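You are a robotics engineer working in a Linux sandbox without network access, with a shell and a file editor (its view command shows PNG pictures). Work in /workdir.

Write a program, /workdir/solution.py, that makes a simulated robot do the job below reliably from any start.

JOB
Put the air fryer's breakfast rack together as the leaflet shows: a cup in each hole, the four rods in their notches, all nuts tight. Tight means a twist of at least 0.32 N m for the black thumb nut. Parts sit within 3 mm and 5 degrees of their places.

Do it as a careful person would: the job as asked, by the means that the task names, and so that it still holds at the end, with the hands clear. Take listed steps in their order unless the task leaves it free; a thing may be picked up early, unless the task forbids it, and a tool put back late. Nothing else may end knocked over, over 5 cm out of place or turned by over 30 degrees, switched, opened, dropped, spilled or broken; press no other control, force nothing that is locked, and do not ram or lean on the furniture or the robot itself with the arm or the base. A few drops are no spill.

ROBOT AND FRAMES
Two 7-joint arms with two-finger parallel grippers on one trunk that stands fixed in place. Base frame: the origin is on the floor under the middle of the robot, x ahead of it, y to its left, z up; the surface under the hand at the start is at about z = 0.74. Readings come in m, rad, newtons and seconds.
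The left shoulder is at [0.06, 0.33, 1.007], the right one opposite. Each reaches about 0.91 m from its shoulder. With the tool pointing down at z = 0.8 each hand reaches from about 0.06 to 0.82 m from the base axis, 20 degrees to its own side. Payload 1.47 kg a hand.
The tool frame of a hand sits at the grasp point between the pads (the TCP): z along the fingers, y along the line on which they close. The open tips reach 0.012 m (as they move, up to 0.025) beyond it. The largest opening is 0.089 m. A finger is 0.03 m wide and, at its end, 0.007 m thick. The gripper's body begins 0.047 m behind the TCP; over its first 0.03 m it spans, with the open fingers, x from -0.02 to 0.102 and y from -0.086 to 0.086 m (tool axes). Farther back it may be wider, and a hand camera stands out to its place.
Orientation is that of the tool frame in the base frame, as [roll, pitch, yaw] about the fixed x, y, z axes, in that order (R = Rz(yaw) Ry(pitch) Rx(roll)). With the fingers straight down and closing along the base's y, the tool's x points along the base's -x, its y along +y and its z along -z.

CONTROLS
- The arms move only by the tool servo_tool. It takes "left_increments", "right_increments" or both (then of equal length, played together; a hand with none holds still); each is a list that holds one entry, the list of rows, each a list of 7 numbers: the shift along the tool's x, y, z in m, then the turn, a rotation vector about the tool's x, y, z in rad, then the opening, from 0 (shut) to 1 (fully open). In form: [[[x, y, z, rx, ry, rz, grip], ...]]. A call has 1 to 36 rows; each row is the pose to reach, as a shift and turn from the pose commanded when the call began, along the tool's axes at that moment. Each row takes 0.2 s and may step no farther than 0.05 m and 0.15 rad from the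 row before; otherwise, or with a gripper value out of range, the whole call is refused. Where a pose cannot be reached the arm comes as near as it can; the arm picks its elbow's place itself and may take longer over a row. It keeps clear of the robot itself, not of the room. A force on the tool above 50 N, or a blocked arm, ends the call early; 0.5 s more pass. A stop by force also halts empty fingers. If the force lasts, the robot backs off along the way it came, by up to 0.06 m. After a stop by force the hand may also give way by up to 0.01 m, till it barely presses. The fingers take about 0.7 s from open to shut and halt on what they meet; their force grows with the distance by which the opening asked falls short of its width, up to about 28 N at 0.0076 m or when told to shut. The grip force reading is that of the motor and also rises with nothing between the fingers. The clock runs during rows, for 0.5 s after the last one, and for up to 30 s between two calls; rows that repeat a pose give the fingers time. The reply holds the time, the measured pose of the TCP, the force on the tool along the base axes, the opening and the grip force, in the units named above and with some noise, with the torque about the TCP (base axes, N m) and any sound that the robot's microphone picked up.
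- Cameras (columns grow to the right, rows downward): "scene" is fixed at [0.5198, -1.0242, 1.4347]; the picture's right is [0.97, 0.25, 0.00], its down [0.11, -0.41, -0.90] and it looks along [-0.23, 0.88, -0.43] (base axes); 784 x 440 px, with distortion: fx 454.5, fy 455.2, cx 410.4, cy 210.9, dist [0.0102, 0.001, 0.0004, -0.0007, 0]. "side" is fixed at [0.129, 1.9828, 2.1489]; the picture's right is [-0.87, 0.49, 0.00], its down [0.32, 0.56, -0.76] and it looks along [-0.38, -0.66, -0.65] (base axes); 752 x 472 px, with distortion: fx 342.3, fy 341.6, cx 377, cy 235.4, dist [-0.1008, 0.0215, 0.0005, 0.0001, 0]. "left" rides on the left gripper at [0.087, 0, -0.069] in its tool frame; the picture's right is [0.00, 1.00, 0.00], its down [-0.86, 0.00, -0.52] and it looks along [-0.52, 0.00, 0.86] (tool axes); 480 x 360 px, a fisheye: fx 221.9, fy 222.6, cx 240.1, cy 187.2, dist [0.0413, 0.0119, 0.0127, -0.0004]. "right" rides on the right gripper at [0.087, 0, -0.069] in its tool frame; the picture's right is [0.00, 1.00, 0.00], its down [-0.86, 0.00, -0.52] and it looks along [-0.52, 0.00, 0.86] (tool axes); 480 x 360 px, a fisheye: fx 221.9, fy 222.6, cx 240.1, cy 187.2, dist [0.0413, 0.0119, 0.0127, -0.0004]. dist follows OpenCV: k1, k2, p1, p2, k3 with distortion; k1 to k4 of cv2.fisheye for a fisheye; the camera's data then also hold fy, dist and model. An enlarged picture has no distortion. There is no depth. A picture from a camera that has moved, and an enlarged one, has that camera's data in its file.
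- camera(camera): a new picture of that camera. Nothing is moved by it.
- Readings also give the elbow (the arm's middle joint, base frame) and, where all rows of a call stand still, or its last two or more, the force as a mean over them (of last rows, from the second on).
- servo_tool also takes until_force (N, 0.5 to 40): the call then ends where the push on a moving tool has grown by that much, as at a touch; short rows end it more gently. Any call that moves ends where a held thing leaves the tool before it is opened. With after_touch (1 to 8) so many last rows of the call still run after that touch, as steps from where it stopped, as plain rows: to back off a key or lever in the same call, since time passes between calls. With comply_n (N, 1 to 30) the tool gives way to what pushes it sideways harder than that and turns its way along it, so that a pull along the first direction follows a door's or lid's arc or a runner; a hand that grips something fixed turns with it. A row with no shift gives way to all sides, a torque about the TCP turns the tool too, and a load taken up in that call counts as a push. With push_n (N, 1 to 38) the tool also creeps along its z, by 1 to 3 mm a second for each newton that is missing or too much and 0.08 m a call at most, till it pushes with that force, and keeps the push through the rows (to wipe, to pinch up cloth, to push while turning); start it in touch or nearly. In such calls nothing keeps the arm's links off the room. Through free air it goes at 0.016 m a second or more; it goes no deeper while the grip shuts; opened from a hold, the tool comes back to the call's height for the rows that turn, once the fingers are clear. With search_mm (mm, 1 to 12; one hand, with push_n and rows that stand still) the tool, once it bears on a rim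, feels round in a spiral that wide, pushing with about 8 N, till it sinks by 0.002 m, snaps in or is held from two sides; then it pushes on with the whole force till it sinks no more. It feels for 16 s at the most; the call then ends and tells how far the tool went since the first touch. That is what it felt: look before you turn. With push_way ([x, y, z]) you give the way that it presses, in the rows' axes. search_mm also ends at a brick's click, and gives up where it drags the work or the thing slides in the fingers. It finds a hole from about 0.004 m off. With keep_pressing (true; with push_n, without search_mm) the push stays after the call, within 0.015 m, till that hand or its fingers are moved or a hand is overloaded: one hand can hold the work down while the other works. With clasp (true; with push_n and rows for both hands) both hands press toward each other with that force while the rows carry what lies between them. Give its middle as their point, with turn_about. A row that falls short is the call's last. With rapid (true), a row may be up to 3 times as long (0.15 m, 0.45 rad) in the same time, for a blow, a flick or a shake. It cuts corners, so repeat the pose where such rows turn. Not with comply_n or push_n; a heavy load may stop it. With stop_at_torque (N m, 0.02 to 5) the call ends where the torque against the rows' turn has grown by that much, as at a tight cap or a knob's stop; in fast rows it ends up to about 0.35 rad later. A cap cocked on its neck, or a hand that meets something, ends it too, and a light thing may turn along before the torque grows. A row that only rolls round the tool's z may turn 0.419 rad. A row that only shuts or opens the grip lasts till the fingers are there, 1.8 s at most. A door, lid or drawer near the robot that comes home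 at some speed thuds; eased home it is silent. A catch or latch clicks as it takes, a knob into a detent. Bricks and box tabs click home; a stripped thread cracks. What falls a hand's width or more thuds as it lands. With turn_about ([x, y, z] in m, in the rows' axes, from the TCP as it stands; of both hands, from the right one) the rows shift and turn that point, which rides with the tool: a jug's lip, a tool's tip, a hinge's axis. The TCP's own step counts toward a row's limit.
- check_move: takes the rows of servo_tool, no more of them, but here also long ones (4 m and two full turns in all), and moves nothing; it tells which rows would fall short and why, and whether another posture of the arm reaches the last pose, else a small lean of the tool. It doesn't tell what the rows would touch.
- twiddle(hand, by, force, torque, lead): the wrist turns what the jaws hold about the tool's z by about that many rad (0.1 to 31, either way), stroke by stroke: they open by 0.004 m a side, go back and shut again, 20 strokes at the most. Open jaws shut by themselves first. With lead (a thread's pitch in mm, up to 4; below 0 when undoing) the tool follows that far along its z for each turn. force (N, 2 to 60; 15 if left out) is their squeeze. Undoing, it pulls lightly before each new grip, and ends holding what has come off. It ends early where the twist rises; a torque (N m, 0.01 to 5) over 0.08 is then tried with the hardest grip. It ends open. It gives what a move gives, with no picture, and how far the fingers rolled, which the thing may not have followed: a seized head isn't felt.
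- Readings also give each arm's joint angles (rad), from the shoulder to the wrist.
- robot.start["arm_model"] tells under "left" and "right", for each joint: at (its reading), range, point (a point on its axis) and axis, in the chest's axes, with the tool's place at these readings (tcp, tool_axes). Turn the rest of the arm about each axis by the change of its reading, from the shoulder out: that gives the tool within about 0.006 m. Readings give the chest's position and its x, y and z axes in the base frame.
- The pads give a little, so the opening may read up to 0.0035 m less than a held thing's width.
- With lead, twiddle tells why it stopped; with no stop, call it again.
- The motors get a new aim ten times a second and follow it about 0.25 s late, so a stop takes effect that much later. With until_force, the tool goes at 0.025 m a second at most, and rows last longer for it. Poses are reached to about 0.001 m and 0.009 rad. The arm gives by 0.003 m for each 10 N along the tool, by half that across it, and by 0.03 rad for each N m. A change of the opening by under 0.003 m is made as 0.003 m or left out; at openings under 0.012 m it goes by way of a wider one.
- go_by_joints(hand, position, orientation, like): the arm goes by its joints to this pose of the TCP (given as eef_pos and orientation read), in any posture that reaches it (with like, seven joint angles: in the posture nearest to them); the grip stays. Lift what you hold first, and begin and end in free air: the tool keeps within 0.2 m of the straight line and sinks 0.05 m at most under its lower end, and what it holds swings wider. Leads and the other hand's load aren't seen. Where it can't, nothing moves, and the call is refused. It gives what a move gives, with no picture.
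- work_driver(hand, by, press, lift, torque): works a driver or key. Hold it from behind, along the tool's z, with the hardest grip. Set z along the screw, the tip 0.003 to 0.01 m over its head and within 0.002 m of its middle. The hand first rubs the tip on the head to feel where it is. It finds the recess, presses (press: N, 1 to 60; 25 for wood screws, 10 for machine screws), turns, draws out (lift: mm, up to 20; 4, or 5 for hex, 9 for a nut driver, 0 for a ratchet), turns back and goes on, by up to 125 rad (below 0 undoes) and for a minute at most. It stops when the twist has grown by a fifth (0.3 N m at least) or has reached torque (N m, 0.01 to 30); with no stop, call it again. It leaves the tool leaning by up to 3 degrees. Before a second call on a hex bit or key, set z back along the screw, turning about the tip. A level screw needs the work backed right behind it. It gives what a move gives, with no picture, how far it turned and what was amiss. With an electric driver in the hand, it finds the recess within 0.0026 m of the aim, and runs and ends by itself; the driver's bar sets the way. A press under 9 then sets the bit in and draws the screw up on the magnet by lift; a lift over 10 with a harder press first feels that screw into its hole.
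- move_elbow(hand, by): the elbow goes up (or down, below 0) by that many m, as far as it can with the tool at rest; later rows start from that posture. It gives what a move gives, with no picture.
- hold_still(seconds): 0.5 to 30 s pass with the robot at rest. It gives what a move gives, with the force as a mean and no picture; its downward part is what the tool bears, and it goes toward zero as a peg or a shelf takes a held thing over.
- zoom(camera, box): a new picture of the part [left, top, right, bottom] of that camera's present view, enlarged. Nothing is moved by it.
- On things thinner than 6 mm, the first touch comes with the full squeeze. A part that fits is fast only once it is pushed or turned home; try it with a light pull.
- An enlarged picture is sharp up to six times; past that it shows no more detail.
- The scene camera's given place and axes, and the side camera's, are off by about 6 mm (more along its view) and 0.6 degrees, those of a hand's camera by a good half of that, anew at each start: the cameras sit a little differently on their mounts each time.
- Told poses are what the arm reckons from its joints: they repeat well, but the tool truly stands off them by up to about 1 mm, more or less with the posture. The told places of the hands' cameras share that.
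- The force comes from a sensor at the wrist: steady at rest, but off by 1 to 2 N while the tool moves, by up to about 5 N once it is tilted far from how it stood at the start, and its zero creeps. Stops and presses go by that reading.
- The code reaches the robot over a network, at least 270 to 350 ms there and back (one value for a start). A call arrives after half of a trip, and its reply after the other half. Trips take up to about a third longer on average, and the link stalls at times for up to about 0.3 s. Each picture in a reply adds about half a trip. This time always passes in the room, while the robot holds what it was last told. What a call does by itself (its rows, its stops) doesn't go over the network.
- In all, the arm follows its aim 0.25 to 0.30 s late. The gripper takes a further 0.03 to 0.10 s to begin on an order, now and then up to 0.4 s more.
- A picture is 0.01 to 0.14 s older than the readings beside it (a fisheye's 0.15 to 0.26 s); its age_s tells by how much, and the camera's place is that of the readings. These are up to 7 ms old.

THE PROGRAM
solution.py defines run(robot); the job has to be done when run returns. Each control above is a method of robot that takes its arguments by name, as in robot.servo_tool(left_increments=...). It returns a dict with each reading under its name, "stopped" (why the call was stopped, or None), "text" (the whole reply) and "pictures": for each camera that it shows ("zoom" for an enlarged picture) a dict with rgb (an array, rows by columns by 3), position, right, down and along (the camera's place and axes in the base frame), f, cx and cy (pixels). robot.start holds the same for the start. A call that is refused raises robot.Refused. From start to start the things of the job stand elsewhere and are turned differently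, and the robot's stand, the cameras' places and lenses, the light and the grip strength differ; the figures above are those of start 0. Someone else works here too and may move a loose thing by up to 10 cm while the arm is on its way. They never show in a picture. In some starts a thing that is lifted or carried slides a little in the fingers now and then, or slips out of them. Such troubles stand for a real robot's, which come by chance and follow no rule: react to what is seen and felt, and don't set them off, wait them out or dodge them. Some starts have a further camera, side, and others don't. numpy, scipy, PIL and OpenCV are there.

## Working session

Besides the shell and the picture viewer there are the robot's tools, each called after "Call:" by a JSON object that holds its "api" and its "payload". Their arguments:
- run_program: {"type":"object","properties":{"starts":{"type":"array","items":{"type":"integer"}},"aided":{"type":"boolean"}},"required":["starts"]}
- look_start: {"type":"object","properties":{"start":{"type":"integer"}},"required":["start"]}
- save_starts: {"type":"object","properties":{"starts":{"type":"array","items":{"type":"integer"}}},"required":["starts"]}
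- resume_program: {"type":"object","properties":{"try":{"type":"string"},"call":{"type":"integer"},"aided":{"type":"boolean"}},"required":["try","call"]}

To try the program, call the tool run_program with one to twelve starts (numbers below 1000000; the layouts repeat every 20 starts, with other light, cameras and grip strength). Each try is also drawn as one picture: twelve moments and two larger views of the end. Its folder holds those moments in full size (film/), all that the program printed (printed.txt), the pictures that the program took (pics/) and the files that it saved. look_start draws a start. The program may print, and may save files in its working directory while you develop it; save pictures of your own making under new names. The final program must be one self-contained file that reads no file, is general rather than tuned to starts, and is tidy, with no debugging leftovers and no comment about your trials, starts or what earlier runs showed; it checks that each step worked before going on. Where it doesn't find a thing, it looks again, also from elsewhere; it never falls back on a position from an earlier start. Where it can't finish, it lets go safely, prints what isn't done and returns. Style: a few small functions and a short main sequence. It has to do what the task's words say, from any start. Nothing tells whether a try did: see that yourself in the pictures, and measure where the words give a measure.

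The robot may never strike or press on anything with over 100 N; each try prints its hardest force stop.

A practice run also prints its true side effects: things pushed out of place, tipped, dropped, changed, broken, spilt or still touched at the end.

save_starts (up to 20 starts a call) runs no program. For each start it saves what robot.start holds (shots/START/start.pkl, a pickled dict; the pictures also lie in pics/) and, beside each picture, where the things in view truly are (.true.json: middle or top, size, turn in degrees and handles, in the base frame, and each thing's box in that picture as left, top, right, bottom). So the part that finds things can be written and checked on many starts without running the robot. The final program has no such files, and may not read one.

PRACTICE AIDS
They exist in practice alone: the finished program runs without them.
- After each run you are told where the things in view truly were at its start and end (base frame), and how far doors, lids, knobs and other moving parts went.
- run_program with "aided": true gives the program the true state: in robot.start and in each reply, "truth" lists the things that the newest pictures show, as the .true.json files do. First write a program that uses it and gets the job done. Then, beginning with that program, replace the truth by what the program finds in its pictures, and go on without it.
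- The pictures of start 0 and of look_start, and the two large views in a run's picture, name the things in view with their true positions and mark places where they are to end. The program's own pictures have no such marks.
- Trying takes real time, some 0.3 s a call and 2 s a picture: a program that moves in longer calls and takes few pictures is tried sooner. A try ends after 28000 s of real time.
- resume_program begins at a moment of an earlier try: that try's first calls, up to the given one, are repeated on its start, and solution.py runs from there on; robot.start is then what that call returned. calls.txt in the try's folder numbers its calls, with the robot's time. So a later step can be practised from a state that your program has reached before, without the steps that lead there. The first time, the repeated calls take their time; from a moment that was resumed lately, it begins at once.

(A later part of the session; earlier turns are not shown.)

View /workdir/runs/051_start59/film.png

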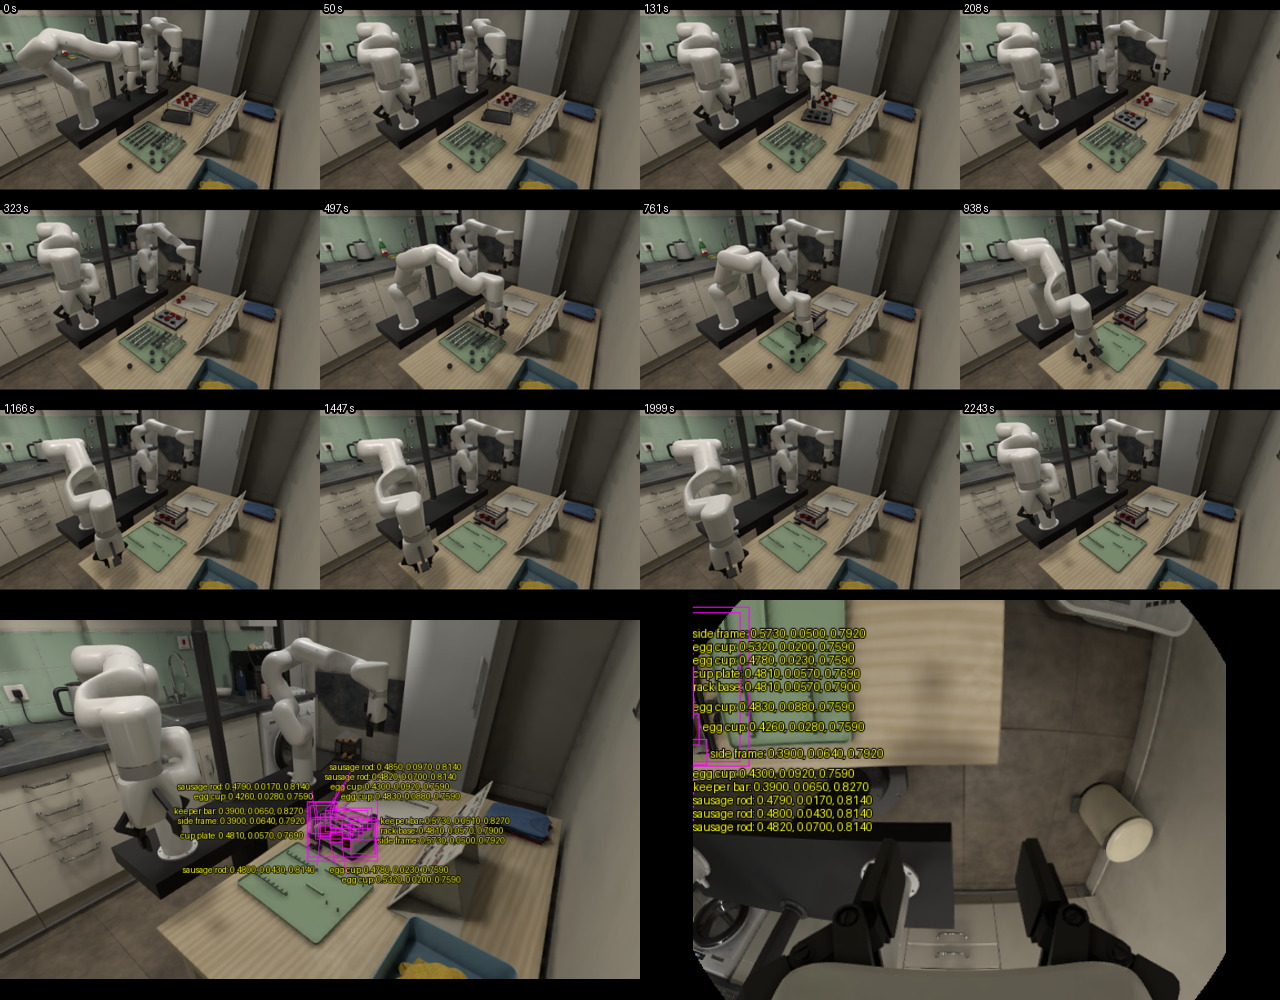

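```bash
cd /workdir; ls; wc -l src/*.py solution.py; cat src/7_steps.py
```

```text
dev
pics
runs
shots
solution.py
src
src_v1
src_v2
src_v3
start0
    81 src/1_geometry.py
   188 src/2_shapes.py
   206 src/3_vision.py
   124 src/4_arm.py
    62 src/5_parts.py
   238 src/6_find.py
   383 src/7_steps.py
  1263 solution.py
  2545 total
# ---------------------------------------------------------------- picking and placing

def nominal_grip(kind):
    return pose(z=kind.depth - tip_reach(kind.width))


def grasp(arm, kind, place):
    """Brings the open fingers down on both sides of a part and shuts them on it."""
    hand = place @ inv(nominal_grip(kind))
    arm.opening = kind.room
    arm.go(hand @ pose(z=0.06), step=0.03)
    arm.arrive(hand @ pose(z=kind.depth + 0.008 + 0.02 * (kind is PLATE)), 0.001)
    if arm.go(hand, until_force=5, step=0.005) and arm.pose[2, 3] > hand[2, 3] + 0.003:
        note("met", untwist(inv(hand) @ arm.pose) * 1e3, arm.force, arm.torque)
        raise Trouble(f"the fingers met something on the way to the {kind.name}")
    arm.jaws(kind.width - kind.pinch)
    note("gripped", arm.gap, arm.squeeze, arm.force, untwist(inv(place) @ arm.pose @ nominal_grip(kind)) * 1e3)
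    if not max(kind.width - kind.pinch + 0.004, 0.0005) < arm.gap < kind.width + 0.003:
        raise Trouble(f"the fingers missed the {kind.name}")


def tipped_hold(kind, place, may_lean):
    """How and where a tipped part is gripped: a round one across its axis, a long one near its end."""
    if kind.round:
        lean = 0.35 if may_lean and place[2, 2] < 0.4 else 0  # lets the hand turn it farther upright
        middle = pose(*apply(place, (0, 0, -0.35 * kind.below)), np.arctan2(place[1, 2], place[0, 2]), lean)
        return kind, middle @ pose(z=0.003 - 0.004 * min(place[2, 2], 0))
    _, face, bottom = kind.blocks[-1][0]
    lying = replace(kind, width=-bottom, room=0.016 - bottom, depth=0.0035 - face)
    return lying, place @ pose(0.036, face, bottom / 2, roll=np.pi / 2)


def pick(arm, rack, kind):
    """Takes a loose part of this kind. After a miss, a long one is tried at other spots with less room."""
    form, misses = kind, len(arm.misses)
    place = hold = find_part(arm, rack, kind)
    if tipped(place):
        form, hold = tipped_hold(kind, place, misses % 2 == 0)
        hover(arm, hold)
    if misses and kind.holders:
        form = replace(form, room=form.width + 0.007)
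        hold = hold @ pose(0 if tipped(place) else (0, 0.03, -0.03)[misses % 3])
    arm.misses.append(apply(hold, [(0, side * (form.room / 2 + 0.006), 0) for side in (1, -1)]))
    grasp(arm, form, hold)
    arm.source, arm.grip, arm.misses = place, inv(arm.pose) @ place, []
    arm.go(arm.aim @ pose(z=0.015), step=0.005)


def let_go(arm, kind):
    arm.grip = None
    arm.jaws(max(kind.width, arm.gap) + 0.005)
    arm.go(arm.aim @ pose(z=0.04), step=0.015)


def put_back(arm, kind):
    """Sets the held part down where it was taken from."""
    hand = arm.source @ inv(arm.grip)
    travel(arm, hand @ pose(z=0.04))
    arm.arrive(hand @ pose(z=0.025))
    arm.go(arm.aim @ pose(z=-0.028), until_force=5, step=0.004)
    let_go(arm, kind)


def stand_up(arm, kind):
    """Tilts the hand till the held round part is near upright, and sets that down on a bare spot of the tray."""
    spot = arm.tray @ pose(0.07 * arm.sign)
    level = pose(*spot[:3, 3], arm.bearing(spot) + (kind is NUT) * np.pi / 2)
    tilted = level @ pose(pitch=-min(np.arccos(arm.grip[2, 2]), 0.9))
    travel(arm, pose(z=0.14) @ level)
    arm.go(pose(z=0.08) @ tilted, step=0.012, rest=1)
    if np.linalg.norm(arm.pose - pose(z=0.08) @ tilted) > 0.05:
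        raise Trouble("the hand can't tilt there")
    arm.go(pose(z=0.025) @ tilted, until_force=4, step=0.004)
    note("stood", (arm.pose[2, 3] - TABLE) * 1e3, arm.force)
    let_go(arm, kind)
    arm.lost = spot


def hand_over(arm, taker, kind):
    """Turns the held long part upright in the air, where the other hand takes it from above."""
    place = pose(0.44, -0.06, 0.98)
    travel(arm, place @ pose(roll=-np.pi / 2) @ inv(arm.grip))
    arm.go(place @ inv(arm.grip), step=0.01, rest=2)
    note("offered", untwist(inv(place) @ arm.pose @ arm.grip) * 1e3, arm.gap)
    place = examine(taker, kind, arm.pose @ arm.grip @ pose(yaw=np.pi), [(arm.pose, gripper_blocks(arm.gap))])
    if place is None:
        park(taker)
        put_back(arm, kind)
        raise Trouble(f"the {kind.name} wasn't in the fingers as it should be")
    grasp(taker, kind, place @ pose(0.01))
    taker.source, taker.grip = taker.tray @ pose(-0.07, 0, kind.below + 0.004, np.pi / 2), inv(taker.pose) @ place
    let_go(arm, kind)
    arm.go(arm.aim @ pose(z=0.08))
    park(arm)


def measure_grip(arm, kind):
    """Measures how the held part sits in the hand."""
    views = views_of(arm, kind, arm.pose @ arm.grip, 0.006)
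    shape = squashed(kind.shape, (arm.gap + 0.001) / 0.044) if kind is CUP else kind.shape
    slack = (0.005, 0.001, 0.004, 0.015, 0.08, kind.spin if kind.round else 0.015)
    place, share = track(views, shape, arm.pose @ arm.grip, slack)
    note("grip", untwist(inv(nominal_grip(kind)) @ inv(arm.pose) @ place) * 1e3, round(share, 2), arm.gap)
    if share < 0.5:
        put_back(arm, kind)
        raise Trouble(f"the {kind.name} wasn't in the fingers as it should be")
    arm.grip = inv(arm.pose) @ place
    if kind.round:
        arm.grip = arm.grip @ pose(yaw=-heading(arm.grip))


def measure_rack(arm, rack, held, posts):
    """Measures the rack's place past the held part."""
    screens = rack.screens() + held
    views = [arm.zoom(rack.corners(), 0.012, screens)] + [arm.zoom(rack.post(*post), 0.008, screens) for post in posts]
    place, share = track(views, base_edges, rack.pose, (0.003, 0.003, 0.0006, 0, 0, 0.02))
    note("rack", untwist(inv(rack.pose) @ place) * 1e3, round(share, 2))
    if share < 0.5:
        raise RackLost("the rack isn't where it was")
    rack.pose = on_table(place)


def approach(arm, rack, kind, seat):
    """A seat, turned within the part's symmetry so that the wrist and the fingers have room."""
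    if kind is NUT:
        return seat @ pose(yaw=-arm.turn(rack.pose @ seat))
    if kind is CUP and seat[0, 3]:
        turn = arm.turn(rack.pose @ seat)
        return seat @ pose(yaw=np.clip(turn, -2.9, 2.9) - turn)
    return inv(rack.pose) @ easiest(arm, [rack.pose @ seat, rack.pose @ seat @ pose(yaw=np.pi)])


def take_aim(arm, rack, kind, seat):
    """The seat's pose in the base frame, measured past the held part."""
    held = [(arm.pose @ arm.grip, kind.blocks)]
    measure_rack(arm, rack, held, [post for post in POSTS if np.hypot(*(post - seat[:2, 3])) < 0.065 or kind is PLATE])
    if kind is not CUP:
        return rack.pose @ seat
    plate = rack.pose @ rack.parts[0][1]
    view = arm.zoom(extent(PLATE, plate), 0.005, rack.screens()[1:] + held)
    seen, _ = fit([view], plate_edges, plate, (0.0015, 0.0015, 0.0005, 0, 0, 0.015))
    note("plate", untwist(inv(plate) @ seen) * 1e3, round(_, 2))
    return seen @ inv(plate) @ rack.pose @ seat


def insert(arm, rack, kind, seat):
    """Sets the held part on its seat, a pose in the rack's frame."""
    rise = kind.entry + kind.below - seat[2, 3]
    clear = TABLE + POST_TOP + 0.028 + kind.below - arm.grip[2, 3]
    travel(arm, rack.pose @ seat @ pose(z=rise) @ pose(*kind.peek) @ inv(arm.grip), clear)
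    measure_grip(arm, kind)
    home = take_aim(arm, rack, kind, seat) @ inv(arm.grip)
    over = pose(z=rise + 0.003) @ home
    arm.go(raised(over, arm.aim[2, 3]), step=0.02)
    arm.arrive(over)
    rack.unchecked = True
    note("over", untwist(inv(over) @ arm.pose) * 1e3, arm.force)
    press_home(arm, kind, home[2, 3])
    rack.pose = pose(*(arm.pose - home)[:2, 3]) @ rack.pose


def press_home(arm, kind, height):
    """Lowers the hand to this height. A part that catches on the posts is pushed, then felt round."""
    for force in (5, 10, 10) if kind.entry == POST_TOP else (5,):
        arm.go(pose(z=height - 0.003 - arm.aim[2, 3]) @ arm.aim, until_force=force, step=0.004)
        note("down", force, (arm.pose[2, 3] - height) * 1e3, arm.force, arm.torque)
        if force > 5 and arm.pose[2, 3] > height + 0.0025:
            before = arm.pose  # dev
            arm.feel_in()
            note("felt", (arm.pose[2, 3] - height) * 1e3, untwist(inv(before) @ arm.pose) * 1e3, arm.force, arm.torque)
        if arm.pose[2, 3] < height + 0.0025:
            return
    raise Trouble(f"the {kind.name} didn't go home")


def seated(arm, rack, kind, seat):
    """Whether a part of this kind is seen on this seat, from one side or another."""
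    place = rack.pose @ seat
    arm.go(raised(arm.aim, place[2, 3] + 0.06))
    arm.opening = MAX_GAP
    for aside in (0, 0.03):
        travel(arm, place @ pose(-0.02, aside, 0.1), place[2, 3] + 0.1)
        views = views_of(arm, kind, place, 0.008, rack.screens())
        seen, share = track(views, kind.shape, place, (0.004, 0.004, 0.001, 0.005, 0.005, kind.spin))
        note(kind.name, "seated", untwist(inv(place) @ seen) * 1e3, round(share, 2))
        if share > 0.65 and apart(seen, place) < 0.012 and abs(seen[2, 3] - place[2, 3]) < 0.004:
            return True
    return False


def take(rack, kind):
    """Gets a part of this kind upright into a hand, unless one holds it already. Returns that arm."""
    for _ in range(4):
        arm = max(rack.arms, key=lambda arm: (arm.grip is not None, arm.side == kind.side))
        park(rack.other(arm))
        if arm.grip is None and not rack.unchecked:
            pick(arm, rack, kind)
        if arm.grip is None or not tipped(arm.source):
            return arm
        if kind.round:
            stand_up(arm, kind)
        else:
            hand_over(arm, rack.other(arm), kind)
    raise Trouble(f"the {kind.name} doesn't stay upright")


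def add_part(rack, kind, seat):
    """Brings a part onto its seat, going on from where an earlier attempt ended."""
    arm = take(rack, kind)
    if arm.grip is not None:
        insert(arm, rack, kind, approach(arm, rack, kind, seat))
        let_go(arm, kind)
    done = seated(arm, rack, kind, approach(arm, rack, kind, seat))
    rack.unchecked = False
    if not done:
        raise Trouble(f"the {kind.name} isn't on its seat")
    rack.parts.append((kind, seat))


def draw_near(arm, rack):
    """Slides the rack, by the plate's handle, to the near end of the lane between the trays."""
    plate = inspect(arm, PLATE, facing(arm, PLATE, rack.pose @ rack.parts[0][1], []))
    if plate is None:
        raise RackLost("the rack isn't where it was")
    grasp(arm, PLATE, plate)
    left, right = (other.tray for other in rack.arms)
    lane, near = (left[:3, 3] + right[:3, 3]) / 2, apply(right, (-0.06, TRAY[1] + 0.115, 0))
    along = heading(plate) + wrap(heading(right) - heading(plate), np.pi)
    hold = inv(on_table(plate)) @ arm.aim
    way = pose(*lane, heading(plate)), pose(*lane, along), pose(*near, along)
    arm.go(*(place @ hold for place in way), step=0.006, until_force=15)
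    note("drawn", untwist(inv(way[-1] @ hold) @ arm.pose) * 1e3, arm.force, arm.torque)
    rack.pose = on_table(arm.pose @ inv(hold))
    let_go(arm, PLATE)


# ---------------------------------------------------------------- nuts

def stand_by(arm, rack):
    travel(arm, pose(rack.pose[0, 3], rack.pose[1, 3] + 0.3 * arm.sign, TRAVEL))


def take_nut(arm, rack, post, height, turn=None):
    """Grips the nut on a post: with this turn of the wrist, or else with the camera away from the rack."""
    place = rack.pose @ pose(*post, height, np.arctan2(post[1], post[0]) + 0.7)
    if turn is None:
        turn = np.clip(wrap(arm.turn(place) - 0.8), -2.0, 2.0) + 0.8
    place = place @ pose(yaw=turn - arm.turn(place))
    arm.opening = NUT.room
    travel(arm, place @ pose(-0.04, 0, 0.075), place[2, 3] + 0.075)
    seen, share = track(views_of(arm, NUT, place, 0.014), nut_edges, place, (0.008, 0.008, 0.001, 0, 0, NUT.spin))
    note("nut", untwist(inv(place) @ seen) * 1e3, share)
    if share < 0.7:
        raise RackLost("a nut is not to be seen on its post")
    rack.pose = pose(*(seen - place)[:2, 3]) @ rack.pose
    grasp(arm, NUT, pose(*seen[:3, 3], heading(place)))


def run_down(arm, rack, post):
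    """Screws a nut down its thread till it bears on the keeper."""
    take_nut(arm, rack, post, NUT_LOOSE, 0)
    start, turned = arm.aim, 0
    for _ in range(4):
        reply = arm.read(arm.robot.twiddle(hand=arm.side, by=14, lead=1, torque=0.15))
        arm.aim, arm.opening = arm.pose.copy(), arm.gap
        turned += reply["fingers rolled"]
        note("run down", turned, untwist(inv(start) @ arm.pose) * 1e3)
        if "torque asked" in (reply["stopped"] or ""):
            return let_go(arm, NUT)
        arm.go(start @ pose(z=-0.001 * min(turned, 25) / (2 * np.pi)), rest=1)
    raise Trouble("a nut doesn't run down its thread")


def tighten(arm):
    """Turns the gripped nut in small steps, stroke by stroke, till it bears a lasting twist."""
    start, best = arm.aim, 0.0
    for stroke in range(8):
        arm.jaws(NUT.room)
        arm.go(start, rest=2)
        zero, twists = arm.torque[2], []
        arm.jaws(0)
        while len(twists) < 36 and best < 0.4:
            arm.go(arm.aim @ pose(yaw=-0.045), rest=1)
            twists.append(arm.torque[2] - zero)
            best = max(best, sum(twists[-6:]) / 6)
        note("twists", np.array(twists), best, arm.force, arm.gap)
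        if best >= (0.4 if stroke < 2 else 0.34):
            arm.go(arm.aim @ pose(yaw=0.012))
            return
    raise Trouble(f"a nut takes no more than {best:.2f} N m")


def tighten_pair(rack, posts):
    """Screws two opposite nuts down and tightens them; each hand then holds the rack for the other."""
    posts = sorted(posts, key=lambda post: -apply(rack.pose, (*post, 0))[1])
    for arm, post in zip(rack.arms, posts):
        stand_by(rack.other(arm), rack)
        run_down(arm, rack, post)
    stand_by(rack.arms[1], rack)
    for arm, post in zip(rack.arms, posts):
        take_nut(arm, rack, post, NUT_TOP)
    for arm in rack.arms:
        tighten(arm)
    for arm in rack.arms:
        let_go(arm, NUT)


# ---------------------------------------------------------------- the job

LEAFLET = [(PLATE, pose(z=PLATE_TOP))]
LEAFLET += [(CUP, pose(x, y, CUP_TOP, np.pi * (x > 0) if x else np.pi / 2)) for x, y in CUP_HOLES]
LEAFLET += [(FRAME, pose(x, 0, FRAME_TOP, np.pi / 2)) for x in (POST_X, -POST_X)]
LEAFLET += [(ROD, pose(0, y, ROD_AXIS)) for y in NOTCHES]
LEAFLET += [(KEEPER, pose(x, 0, KEEPER_TOP, np.pi / 2)) for x in (POST_X, -POST_X)]
LEAFLET += [(NUT, pose(x, y, NUT_LOOSE)) for x, y in POSTS]


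def back_off(arm):
    """Lifts a hand clear. It first lets go of anything but a part that it carries."""
    if arm.grip is None and arm.opening < arm.gap - 0.001:
        arm.jaws(arm.gap + 0.008)
    if arm.aim[2, 3] < TRAVEL - 0.002:
        arm.go(arm.aim @ pose(z=0.02), step=0.005)
        arm.go(arm.reachable(raised(arm.aim)), step=0.02)


def regroup(rack, trouble):
    """Lifts the hands after a trouble, and lets a free one look for the rack if that is lost."""
    for arm in rack.arms:
        back_off(arm)
    if isinstance(trouble, RackLost):
        arm = min(rack.arms, key=lambda arm: arm.grip is not None)
        park(rack.other(arm))
        find_rack(arm, rack)
        park(arm)


def persist(rack, step, *details, attempts=8):
    """Does a step, and tries it again after a trouble."""
    last = None
    for attempt in range(1, attempts + 1):
        try:
            if last:
                regroup(rack, last)
            return step(*details)
        except (Trouble, rack.arms[0].robot.Refused) as trouble:
            note("TROUBLE", trouble); snap(rack, trouble)
            print(f"Attempt {attempt}: {trouble}")
            last = trouble
    raise Trouble("it has failed too often")


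def assemble(rack):
    for kind, seat in LEAFLET[len(rack.parts):]:
        checkpoint(len(rack.parts), rack)
        persist(rack, add_part, rack, kind, seat)
        if kind is PLATE:
            persist(rack, draw_near, rack.arms[0], rack)
    checkpoint(19, rack)
    for posts in (POSTS[:2], POSTS[2:]):
        persist(rack, tighten_pair, rack, posts, attempts=4)


def withdraw(arm, rack):
    """Puts back what a hand still carries and takes it out of the way."""
    back_off(arm)
    if arm.grip is not None:
        put_back(arm, LEAFLET[len(rack.parts)][0])
    park(arm)


def run(robot):
    rack = Rack((Arm(robot, "left"), Arm(robot, "right")))
    try:
        for arm in reversed(rack.arms):
            persist(rack, get_bearings, arm, rack, attempts=3)
        assemble(rack)
    except Trouble:
        missing = [kind.name for kind, _ in LEAFLET[len(rack.parts):]]
        print("Not done:", ", ".join([*missing, "tightening the nuts"]))
    for arm in rack.arms:
        with suppress(Trouble):
            persist(rack, withdraw, arm, rack, attempts=3)
```

```bash
cd /workdir; cat src/4_arm.py src/5_parts.py src/6_find.py
```

```text
# ---------------------------------------------------------------- arms

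class Arm:
    """One arm with its gripper and its hand camera."""

    def __init__(self, robot, side):
        self.robot, self.side = robot, side
        self.sign = 1 if side == "left" else -1
        self.shoulder = np.add(robot.start["arm_model"][side]["point"][0], robot.start["chest position"])
        self.read(robot.start)
        self.aim, self.opening = self.pose.copy(), MAX_GAP
        self.lens = robot.start["pictures"][side]
        self.told_mount = self.mount = inv(self.pose) @ camera_pose(self.lens)
        self.tray = None
        self.grip = None    # the held part's pose in the hand
        self.source = None  # where that part can be put back
        self.lost = None    # where the hand was when a part slipped out
        self.misses = []    # where the two fingers came down in each grasp that failed since the last good one

    def read(self, reply):
        roll, pitch, yaw = reply[self.side + "_orientation"]
        self.pose = pose(*reply[self.side + "_eef_pos"], yaw, pitch, roll) @ FLIP
        self.gap = reply[self.side + "_finger_gap"]
        self.squeeze = reply[self.side + "_gripper_force"]  # dev
        self.force = np.array(reply[self.side + "_ft_force"])  # dev
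        self.torque = np.array(reply[self.side + "_ft_torque"])
        return reply

    def bearing(self, hand):
        return np.arctan2(*(hand[:2, 3] - self.shoulder[:2])[::-1])

    def turn(self, hand):
        """The wrist's turn from the middle of its range in this hand pose."""
        return wrap(heading(hand) - self.bearing(hand))

    def reachable(self, hand):
        """This hand pose, drawn toward the shoulder if it lies beyond the arm's reach."""
        hand, way = hand.copy(), hand[:2, 3] - self.shoulder[:2]
        reach = 0.064 + np.sqrt(0.648 ** 2 - (hand[2, 3] + 0.247 - self.shoulder[2]) ** 2)
        hand[:2, 3] += way * (np.clip(np.linalg.norm(way), 0.2, reach) / np.linalg.norm(way) - 1)
        return hand

    def swing(self, hand):
        """Goes through free air by the joints, into the posture with the elbow on top."""
        like = [-self.sign * self.bearing(hand), 0, 0, 2, 0, 1.1, self.sign * self.turn(hand)]
        angles = Rotation.from_matrix((hand @ FLIP)[:3, :3]).as_euler("xyz")
        try:
            reply = self.robot.go_by_joints(hand=self.side, position=hand[:3, 3].tolist(), orientation=angles.tolist(),
                                            like=list(map(float, like)))
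        except self.robot.Refused as refusal:
            note("REFUSED", refusal)
            return self.go(hand)
        return self.ended(reply, hand)

    def ended(self, reply, aim):
        """Takes in the reply to a move toward this aim. Returns whether a touch ended it."""
        stopped = self.read(reply)["stopped"]
        self.aim = self.pose.copy() if stopped or apart(self.pose, aim) > 0.004 else aim
        if stopped and "left the tool" in stopped:
            self.grip, self.lost = None, self.pose
        if stopped and not any(words in stopped for words in ("as much as was asked", "it sank")):
            raise Trouble(stopped)
        return bool(stopped)

    def go(self, *targets, step=0.04, rest=0, **options):
        """Moves through these hand poses in straight lines. Returns whether a touch ended the move."""
        poses = []
        for start, end in zip((self.aim, *targets), targets):
            move = untwist(inv(start) @ end)
            count = int(max(np.linalg.norm(move[:3]) / step, np.linalg.norm(move[3:]) / min(10 * step, 0.14))) + 1
            poses += [start @ twist(move * k / count) for k in range(1, count + 1)]
        poses += [poses[-1] if poses else self.aim] * rest
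        for first in range(0, len(poses), 36):
            batch = poses[first:first + 36]
            moves = [untwist(FLIP @ inv(self.aim) @ hand @ FLIP) for hand in batch]
            rows = [[*map(float, move), self.opening / MAX_GAP] for move in moves]
            if self.ended(self.robot.servo_tool(**{self.side + "_increments": [rows]}, **options), batch[-1]):
                return True
        return False

    def arrive(self, target, within=0.0005):
        """Comes down to a pose with a last step that is too large for the servo to round off."""
        for _ in range(3):
            self.go(target @ pose(z=0.005, yaw=0.03), target, rest=1, step=0.02)
            error = untwist(inv(target) @ self.pose)
            if np.linalg.norm(error[:2]) + 0.06 * abs(error[5]) < within:
                return
            self.aim = self.aim @ twist(0.5 * error)

    def feel_in(self):
        """Feels round on what has stopped the held part, till that sinks on."""
        self.go(rest=3, push_n=4, search_mm=2)
        self.aim = self.pose.copy()

    def jaws(self, gap):
        self.opening = float(np.clip(gap, 0, MAX_GAP))
        for _ in range(4):
            before = self.gap
            self.go(rest=4 if self.opening < self.gap else 2)
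            note("jaws", gap, self.gap, self.squeeze)
            if abs(self.gap - before) < 0.0003 or abs(self.gap - self.opening) < 0.001:
                return

    def view(self, picture, screens):
        camera = camera_pose(picture) @ inv(self.told_mount) @ self.mount
        return View(picture, camera, [(self.pose, gripper_blocks(self.gap)), *screens])

    def look(self, screens=()):
        return self.view(self.robot.camera(camera=self.side)["pictures"][self.side], screens)

    def zoom(self, points, margin=0.012, screens=()):
        """An enlarged view of these points of the base frame."""
        seen = apply(inv(self.pose @ self.mount), points)
        depth = np.maximum(seen[:, 2:], 0.3 * np.linalg.norm(seen, axis=1, keepdims=True))
        low, high = ((seen[:, :2] - margin) / depth).min(axis=0), ((seen[:, :2] + margin) / depth).max(axis=0)
        low, high = np.clip([low, high], -1.3, 1.3)
        middle, half = (low + high) / 2, max(0.19, (high - low).max() / 2)
        corners = pixels(self.lens, np.array([[*(middle + half * np.array(way)), 1]
                                              for way in ((-1, -1), (1, -1), (-1, 1), (1, 1))]))
        size = np.array(self.lens["rgb"].shape[1::-1])
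        low = np.clip([corners[[0, 2], 0].max(), corners[[0, 1], 1].max()], 0, size - 24)
        high = np.clip([corners[[1, 3], 0].min(), corners[[2, 3], 1].min()], low + 24, size)
        reply = self.robot.zoom(camera=self.side, box=[int(round(side)) for side in (*low, *high)])
        return self.view(reply["pictures"]["zoom"], screens)
# ---------------------------------------------------------------- parts

def redness(image):
    return cv2.blur(((image[..., 0] > 1.6 * image[..., 1] + 4) * 1.0).astype(np.float32), (21, 21))


def darkness(image):
    grey = cv2.blur(image.max(axis=2), (9, 9))
    return np.clip(2.5 * (1 - grey / (cv2.dilate(grey, np.ones((31, 31))) + 1)), 0, 1) * (1 - redness(image))


@dataclass
class Kind:
    name: str
    side: str        # the hand that handles it
    shape: Callable
    blocks: list     # the boxes with which it hides other things
    level: float     # the height of its origin where it lies ready
    below: float     # from its origin down to its bottom
    width: float     # between the fingers
    room: float      # the jaws' opening round it before it is gripped
    depth: float     # how far the fingertips go below its origin
    entry: float     # the height on the rack at which its bottom meets what takes it
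    peek: tuple      # from there to where the camera sees its place past it
    holders: tuple = ()  # where its tray has holders for it
    tipped_shape: Callable = None
    round: bool = False
    paint: Callable = None
    pinch: float = 0.009  # how far the jaws are told to close past its width
    spin: float = 0.03    # the slack in its turn when its shape is fitted
    upright_share: float = 0.7  # the share of its edges that must match when it sits as expected
    askew_share: float = 0.6    # and when it is measured from two sides

    def shape_for(self, place):
        return self.tipped_shape if tipped(place) else self.shape


PLATE = Kind("cup plate", "left", plate_edges,
             [block((-0.104, 0.104), (y - half, y + half), (-0.002, -0.0001))
              for y, half in ((-0.061, 0.012), (0, 0.015), (0.061, 0.012))]
             + [block((x - half, x + half), (-0.07, 0.07), (-0.002, -0.0001))
                for x, half in ((-0.0875, 0.0165), (-0.027, 0.01), (0.027, 0.01), (0.0875, 0.0165))]
             + [block((-0.02, 0.02), (-0.005, 0.005), (0, 0.02))],
             0.017, 0.002, 0.012, 0.030, -0.003, POST_TOP, (0.064, 0, 0.07))
CUP = Kind("egg cup", "left", cup_edges, [block((-0.021, 0.021), (-0.021, 0.021), (-0.03, 0))],
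           0.034, 0.030, 0.042, 0.058, 0.009, PLATE_TOP, (0, 0, 0.10),
           tipped_shape=tipped_cup_edges, round=True, paint=redness, pinch=0.02, spin=0)
FRAME = Kind("side frame", "right", frame_edges,
             [block((x - 0.007, x + 0.007), (-0.007, 0.007), (-0.062, 0)) for x in (POST_Y, -POST_Y)]
             + [block((-0.06, 0.06), (-0.002, 0.002), (-0.038, 0))],
             0.066, 0.062, 0.003, 0.022, 0.022, POST_TOP, (-0.03, 0.028, 0.02),
             holders=((0.098, 0.045), (0.138, 0.045)), tipped_shape=tipped_frame_edges, askew_share=0.72)
ROD = Kind("sausage rod", "right", rod_edges, [block((-0.099, 0.099), (-0.006, 0.006), (-0.006, 0.006))],
           0.018, 0.006, 0.012, 0.026, 0.004, FRAME_TOP - 0.003, (-0.02, 0, 0.06),
           holders=((-0.023, 0), (-0.061, 0), (-0.099, 0), (-0.137, 0)))
KEEPER = Kind("keeper bar", "right", keeper_edges, [block((-0.07, 0.07), (-0.008, 0.008), (-0.008, 0))],
              0.020, 0.008, 0.016, 0.032, 0.0065, POST_TOP, (-0.045, 0.03, 0.04),
              holders=((0.018, 0.045), (0.056, 0.045)), tipped_shape=tipped_keeper_edges, askew_share=0.78)
NUT = Kind("thumb nut", "right", nut_edges, [block((-0.013, 0.013), (-0.013, 0.013), (-0.016, 0))],
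           0.018, 0.016, 0.026, 0.040, 0.009, POST_TOP, (-0.04, 0, 0.02),
           tipped_shape=tipped_nut_edges, round=True, paint=darkness, spin=0.18,
           upright_share=0.93, askew_share=0.7)
# ---------------------------------------------------------------- finding things

TRAVEL = TABLE + 0.21  # a hand at this height carries any part clear of everything on the table
YAWS = np.radians(np.arange(0, 180, 2))
AROUND = np.array([(0, 0), (0.07, 0.08), (-0.07, -0.08)])  # from where else to look


def raised(hand, height=TRAVEL):
    hand = hand.copy()
    hand[2, 3] = max(hand[2, 3], height)
    return hand


def on_table(place):
    return pose(*place[:2, 3], TABLE, heading(place))


def easiest(arm, places):
    return min(places, key=lambda place: abs(arm.turn(place)))


def travel(arm, target, height=TRAVEL):
    """Goes up, across and down."""
    target = arm.reachable(target)
    if arm.aim[2, 3] < height - 0.002:
        arm.go(arm.reachable(raised(arm.aim, height)))
    arm.swing(arm.reachable(raised(target, height)))
    arm.go(target, rest=1)


def park(arm):
    aside = pose(0.36, 0.48 * arm.sign, 1.02)
    if np.linalg.norm(arm.aim - aside) > 0.02:
        travel(arm, aside)


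def survey(arm, middle, height=0.98):
    """A wide view of the table round a point."""
    travel(arm, easiest(arm, [pose(*middle, height, yaw) @ pose(0.01) for yaw in (np.pi / 2, -np.pi / 2)]))
    return arm.look()


class Rack:
    """The base, where it was last seen, the parts on it and the arms that build it."""

    def __init__(self, arms):
        self.arms, self.pose, self.parts = arms, None, []
        self.unchecked = False  # whether a part may have been left on the next seat

    def other(self, arm):
        return self.arms[arm is self.arms[0]]

    def screens(self):
        return [(self.pose @ place, kind.blocks) for kind, place in self.parts]

    def corners(self):
        return apply(self.pose, [(1.16 * x, 1.23 * y, 0.012) for x, y in POSTS] + [(x, y, POST_TOP) for x, y in POSTS])

    def post(self, x, y):
        return apply(self.pose, [(x, y, POST_TOP), (x, y, 0.085 if len(self.parts) > 7 else 0.02)])


def find_tray(arm, rack):
    """Finds the tray of parts on this arm's side of the rack."""
    for middle in (0.46, rack.pose[1, 3] + 0.28 * arm.sign) + AROUND:
        view = survey(arm, middle, 1.06)
        hits = scan(view, tray_edges, 0.008, middle, 0.16, np.radians(np.arange(-30, 30, 1.5)))[:3]
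        place, share = best_of(fit([view], tray_edges, hit, (0.006, 0.006, 0.004, 0, 0, 0.03), 2) for _, hit in hits)
        note("tray", place[:3, 3] * 1e3, np.degrees(heading(place)), share)
        if share > 0.7:
            arm.tray = on_table(place)
            return
    raise Trouble(f"the {arm.side} tray is not to be seen")


def find_rack(arm, rack):
    """Finds the rack by its rim, or by the plate once that is on."""
    shape, level, enough = (plated_edges, PLATE_TOP, 0.5) if rack.parts else (rim_edges, 0.0123, 0.7)
    last = pose(0.48, 0.08) if rack.pose is None else rack.pose
    for middle in last[:2, 3] + AROUND:
        view, fits = survey(arm, middle, 1.04), []
        for _, hit in scan(view, shape, level, middle, 0.2, YAWS)[:3]:
            hit = pose(*hit[:2, 3], TABLE, heading(last) + wrap(heading(hit) - heading(last), np.pi))
            view.screens[1:] = [(hit @ place, kind.blocks) for kind, place in rack.parts[1:]]
            fits.append(fit([view], shape, hit, (0.006, 0.006, 0.015, 0, 0, 0.04), 2))
        place, share = best_of(fits)
        note("rack found", [((p[:3, 3] * 1e3).round(), round(np.degrees(heading(p)), 1), round(q, 2)) for p, q in fits])
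        if share > enough:
            rack.pose = on_table(place)
            return
    raise Trouble("the rack is not to be seen")


def calibrate(arm, rack):
    """Finds how the hand camera truly sits, from views of the bare base from several sides."""
    views = []
    for turn, aside in ((0, 0.06), (0, -0.06), (1.9, 0), (-1.9, 0)):
        travel(arm, pose(*rack.pose[:2, 3], TRAVEL, arm.bearing(rack.pose) + turn) @ pose(-0.005, aside))
        views.append(arm.zoom(rack.corners(), 0.02))
    marks = np.array([(x, y, z) for x, y in POSTS for z in (0.01, POST_TOP)])

    def gaps(unknown):
        base = apply(rack.pose @ pose(*unknown[6:8], 0, unknown[8]), marks)
        return np.ravel([apply(view.camera @ twist(unknown[:6]) @ inv(view.camera) @ place, marks) - base
                         for view, (place, _) in zip(views, fits)])

    guesses = [fit([view], rim_edges, rack.pose, (0.016, 0.016, 0.016, 0.01, 0.01, 0.04))[0] for view in views]
    for slack in ((0.003, 0.003, 0.004, 0.02, 0.02, 0.01), (0.001, 0.001, 0.001, 0.006, 0.006, 0.004)):
        fits = [fit([view], base_edges, guess, slack) for view, guess in zip(views, guesses)]
        answer = least_squares(gaps, np.zeros(9), loss="soft_l1", f_scale=0.0003)
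        rack.pose = rack.pose @ pose(*answer.x[6:8], 0, answer.x[8])
        arm.mount = arm.mount @ twist(answer.x[:6])
        for view in views:
            view.camera = view.camera @ twist(answer.x[:6])
        guesses = [rack.pose] * len(views)
    note("calibrated", arm.side, untwist(inv(arm.told_mount) @ arm.mount) * 1e3, "rms", np.std(answer.fun) * 1e3, np.array([f[1] for f in fits]), rack.pose[:2, 3] * 1e3, np.degrees(heading(rack.pose)))
    if min(share for _, share in fits) < 0.55 or np.std(answer.fun) > 0.0005:
        arm.mount = arm.told_mount
        raise Trouble("the views of the base don't agree")


def get_bearings(arm, rack):
    """Lets an arm find the base, the true place of its camera and its tray."""
    park(rack.other(arm))
    find_rack(arm, rack)
    calibrate(arm, rack)
    find_tray(arm, rack)


def search(arm, rack, kind, middle):
    """The likely places of loose parts of a kind round a point, the best first."""
    view, found = survey(arm, middle), []
    ways = [(nut_outline if kind is NUT else kind.shape, kind.level, [0] if kind.round else YAWS, 0)]
    if kind.tipped_shape and not kind.round:
        ways.append((on_its_side(kind.tipped_shape), 0.016, np.r_[YAWS, YAWS + np.pi], -np.pi / 2))
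    slack = (0.004, 0.003, 0.004, 0, 0, 0) if kind.round else (0.004, 0.003, 0.008, 0.1, 0.05, 0.03)
    for shape, level, yaws, roll in ways:
        for score, place in scan(view, shape, level, middle, 0.24, yaws, kind.paint)[:8]:
            if (abs(apply(inv(rack.pose), place[:3, 3])[:2]) > (0.118, 0.085)).any():
                place, share = fit([view], shape, place, slack, 2)
                found.append((score * share, place @ pose(roll=roll)))
    found.sort(key=lambda hit: -hit[0])
    note(kind.name, "candidates", [(np.round(p[:2, 3], 3).tolist(), round(np.degrees(heading(p))), "T" * int(tipped(p)), round(float(a), 2)) for a, p in found[:7]])
    return [place for score, place in found[:7] if score > 0.5 * found[0][0]]


def facing(arm, kind, place, others):
    """The part's pose, turned within its symmetry to suit the wrist and to keep the fingers off other things."""
    if not kind.round:
        return place if tipped(place) else easiest(arm, [place, place @ pose(yaw=np.pi)])
    things = [other[:3, 3] for other in others if apart(other, place) > 0.01]
    rim = [apply(arm.tray, tray_edges(None)[:, :3])] if kind is NUT else []
    spots = np.vstack([np.empty((0, 3)), *things, *arm.misses, *rim])
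    radii = np.where(np.arange(len(spots)) < len(things), kind.width / 2, 0)

    def cost(option):
        from_finger = abs(abs(apply(inv(option), spots)[:, :2]) - (0, kind.room / 2 + 0.006))
        room = np.linalg.norm(np.maximum(from_finger - (0.015, 0.007), 0), axis=1) - radii
        return abs(arm.turn(option)) * 0.002 + np.maximum(0.008 - room, 0).sum()

    return min((pose(*place[:3, 3], arm.bearing(place) + turn) for turn in np.arange(-1.6, 1.7, 0.2)), key=cost)


def candidates(arm, rack, kind):
    """Places at which to look for a loose part: where one has fallen, the tray's holders, then all round."""
    lost, arm.lost = arm.lost, None
    if lost is not None:
        places = search(arm, rack, kind, lost[:2, 3])
        for place in sorted(places, key=lambda place: apart(place, lost))[:3]:
            yield facing(arm, kind, place, places)
    taken = sum(other is kind for other, _ in rack.parts)
    for x, y in kind.holders[taken:] + kind.holders[:taken]:
        yield facing(arm, kind, arm.tray @ pose(x, y, kind.level, np.pi / 2), [])
    for middle in arm.tray[:2, 3] - (0, 0.1 * (kind is NUT)) + AROUND:
        places = search(arm, rack, kind, middle)
        for place in places:
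            yield facing(arm, kind, place, places)


def extent(kind, place):
    corners = np.array(kind.blocks).reshape(-1, 3)
    low, high = corners.min(axis=0), corners.max(axis=0)
    return apply(place, [(x, y, z) for x in (low[0], high[0]) for y in (low[1], high[1]) for z in (low[2], high[2])])


def views_of(arm, kind, place, margin, screens=()):
    """Enlarged views of a part: one of each half where it is long."""
    corners = extent(kind, place)
    if kind.round:
        return [arm.zoom(corners, margin, screens)]
    middles = (corners[:4] + corners[4:]) / 2
    return [arm.zoom(np.vstack([half, middles]), margin, screens) for half in (corners[:4], corners[4:])]


def hover(arm, place, aside=0.0):
    """Brings the camera close over a place."""
    height = max(place[2, 3] + 0.1, TABLE + 0.145)
    travel(arm, pose(*place[:2, 3], height, heading(place)) @ pose(-0.02, aside), TABLE + 0.15)


def inspect(arm, kind, place, screens=()):
    """Measures a part that sits about as expected. Returns None if it doesn't."""
    hover(arm, place)
    views = views_of(arm, kind, place, 0.008, screens)
    seen, share = fit(views, kind.shape, place, (0.005, 0.004, 0.004, 0, 0, kind.spin))
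    note(kind.name, "seen at", seen[:3, 3] * 1e3, np.degrees(heading(seen)).round(1), round(share, 2))
    if share > kind.upright_share:
        return pose(*seen[:3, 3], heading(place)) if kind.round else seen
    return None


def examine(arm, kind, place, screens=()):
    """Measures, from two sides, a part that may lie askew or have tipped over. Returns None if there is none."""
    views, guesses, slack = [], [place], (0.008, 0.008, 0.008, 0.2, 0.1, 0.1)
    for aside in (0.04, -0.04):
        hover(arm, place, aside)
        views += views_of(arm, kind, place, 0.02, screens)
    if kind.round:
        slack = (0.4 * kind.below, 0.4 * kind.below, 0.4 * kind.below, 0.25, 0.2, 0)
        guesses += [place @ pose(0, 0, -0.4 * kind.below, yaw, tilt) @ pose(z=0.4 * kind.below)
                    for tilt in (0.8, 1.55, 2.4, 3.0) for yaw in np.arange(12) * np.pi / 6]
    seen, _ = best_of(fit(views, kind.shape_for(guess), guess, slack, 2) for guess in guesses)
    seen, share = fit(views, kind.shape_for(guesses[-1]), seen, np.array(slack) / 3)
    note(kind.name, "examined", seen[:3, 3] * 1e3, np.degrees(Rotation.from_matrix(seen[:3, :3]).as_euler("xyz")).round(1), round(share, 2))
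    if share > kind.askew_share:
        return pose(*seen[:3, 3], heading(place)) if kind.round and not tipped(seen) else seen
    return None


def find_part(arm, rack, kind):
    """The measured pose of a loose part of this kind."""
    for place in candidates(arm, rack, kind):
        seen = inspect(arm, kind, place) if place[2, 2] > 0.99 else None
        if seen is None:
            seen = examine(arm, kind, place)
        if seen is not None:
            return seen
    raise Trouble(f"no loose {kind.name} is to be seen")
```

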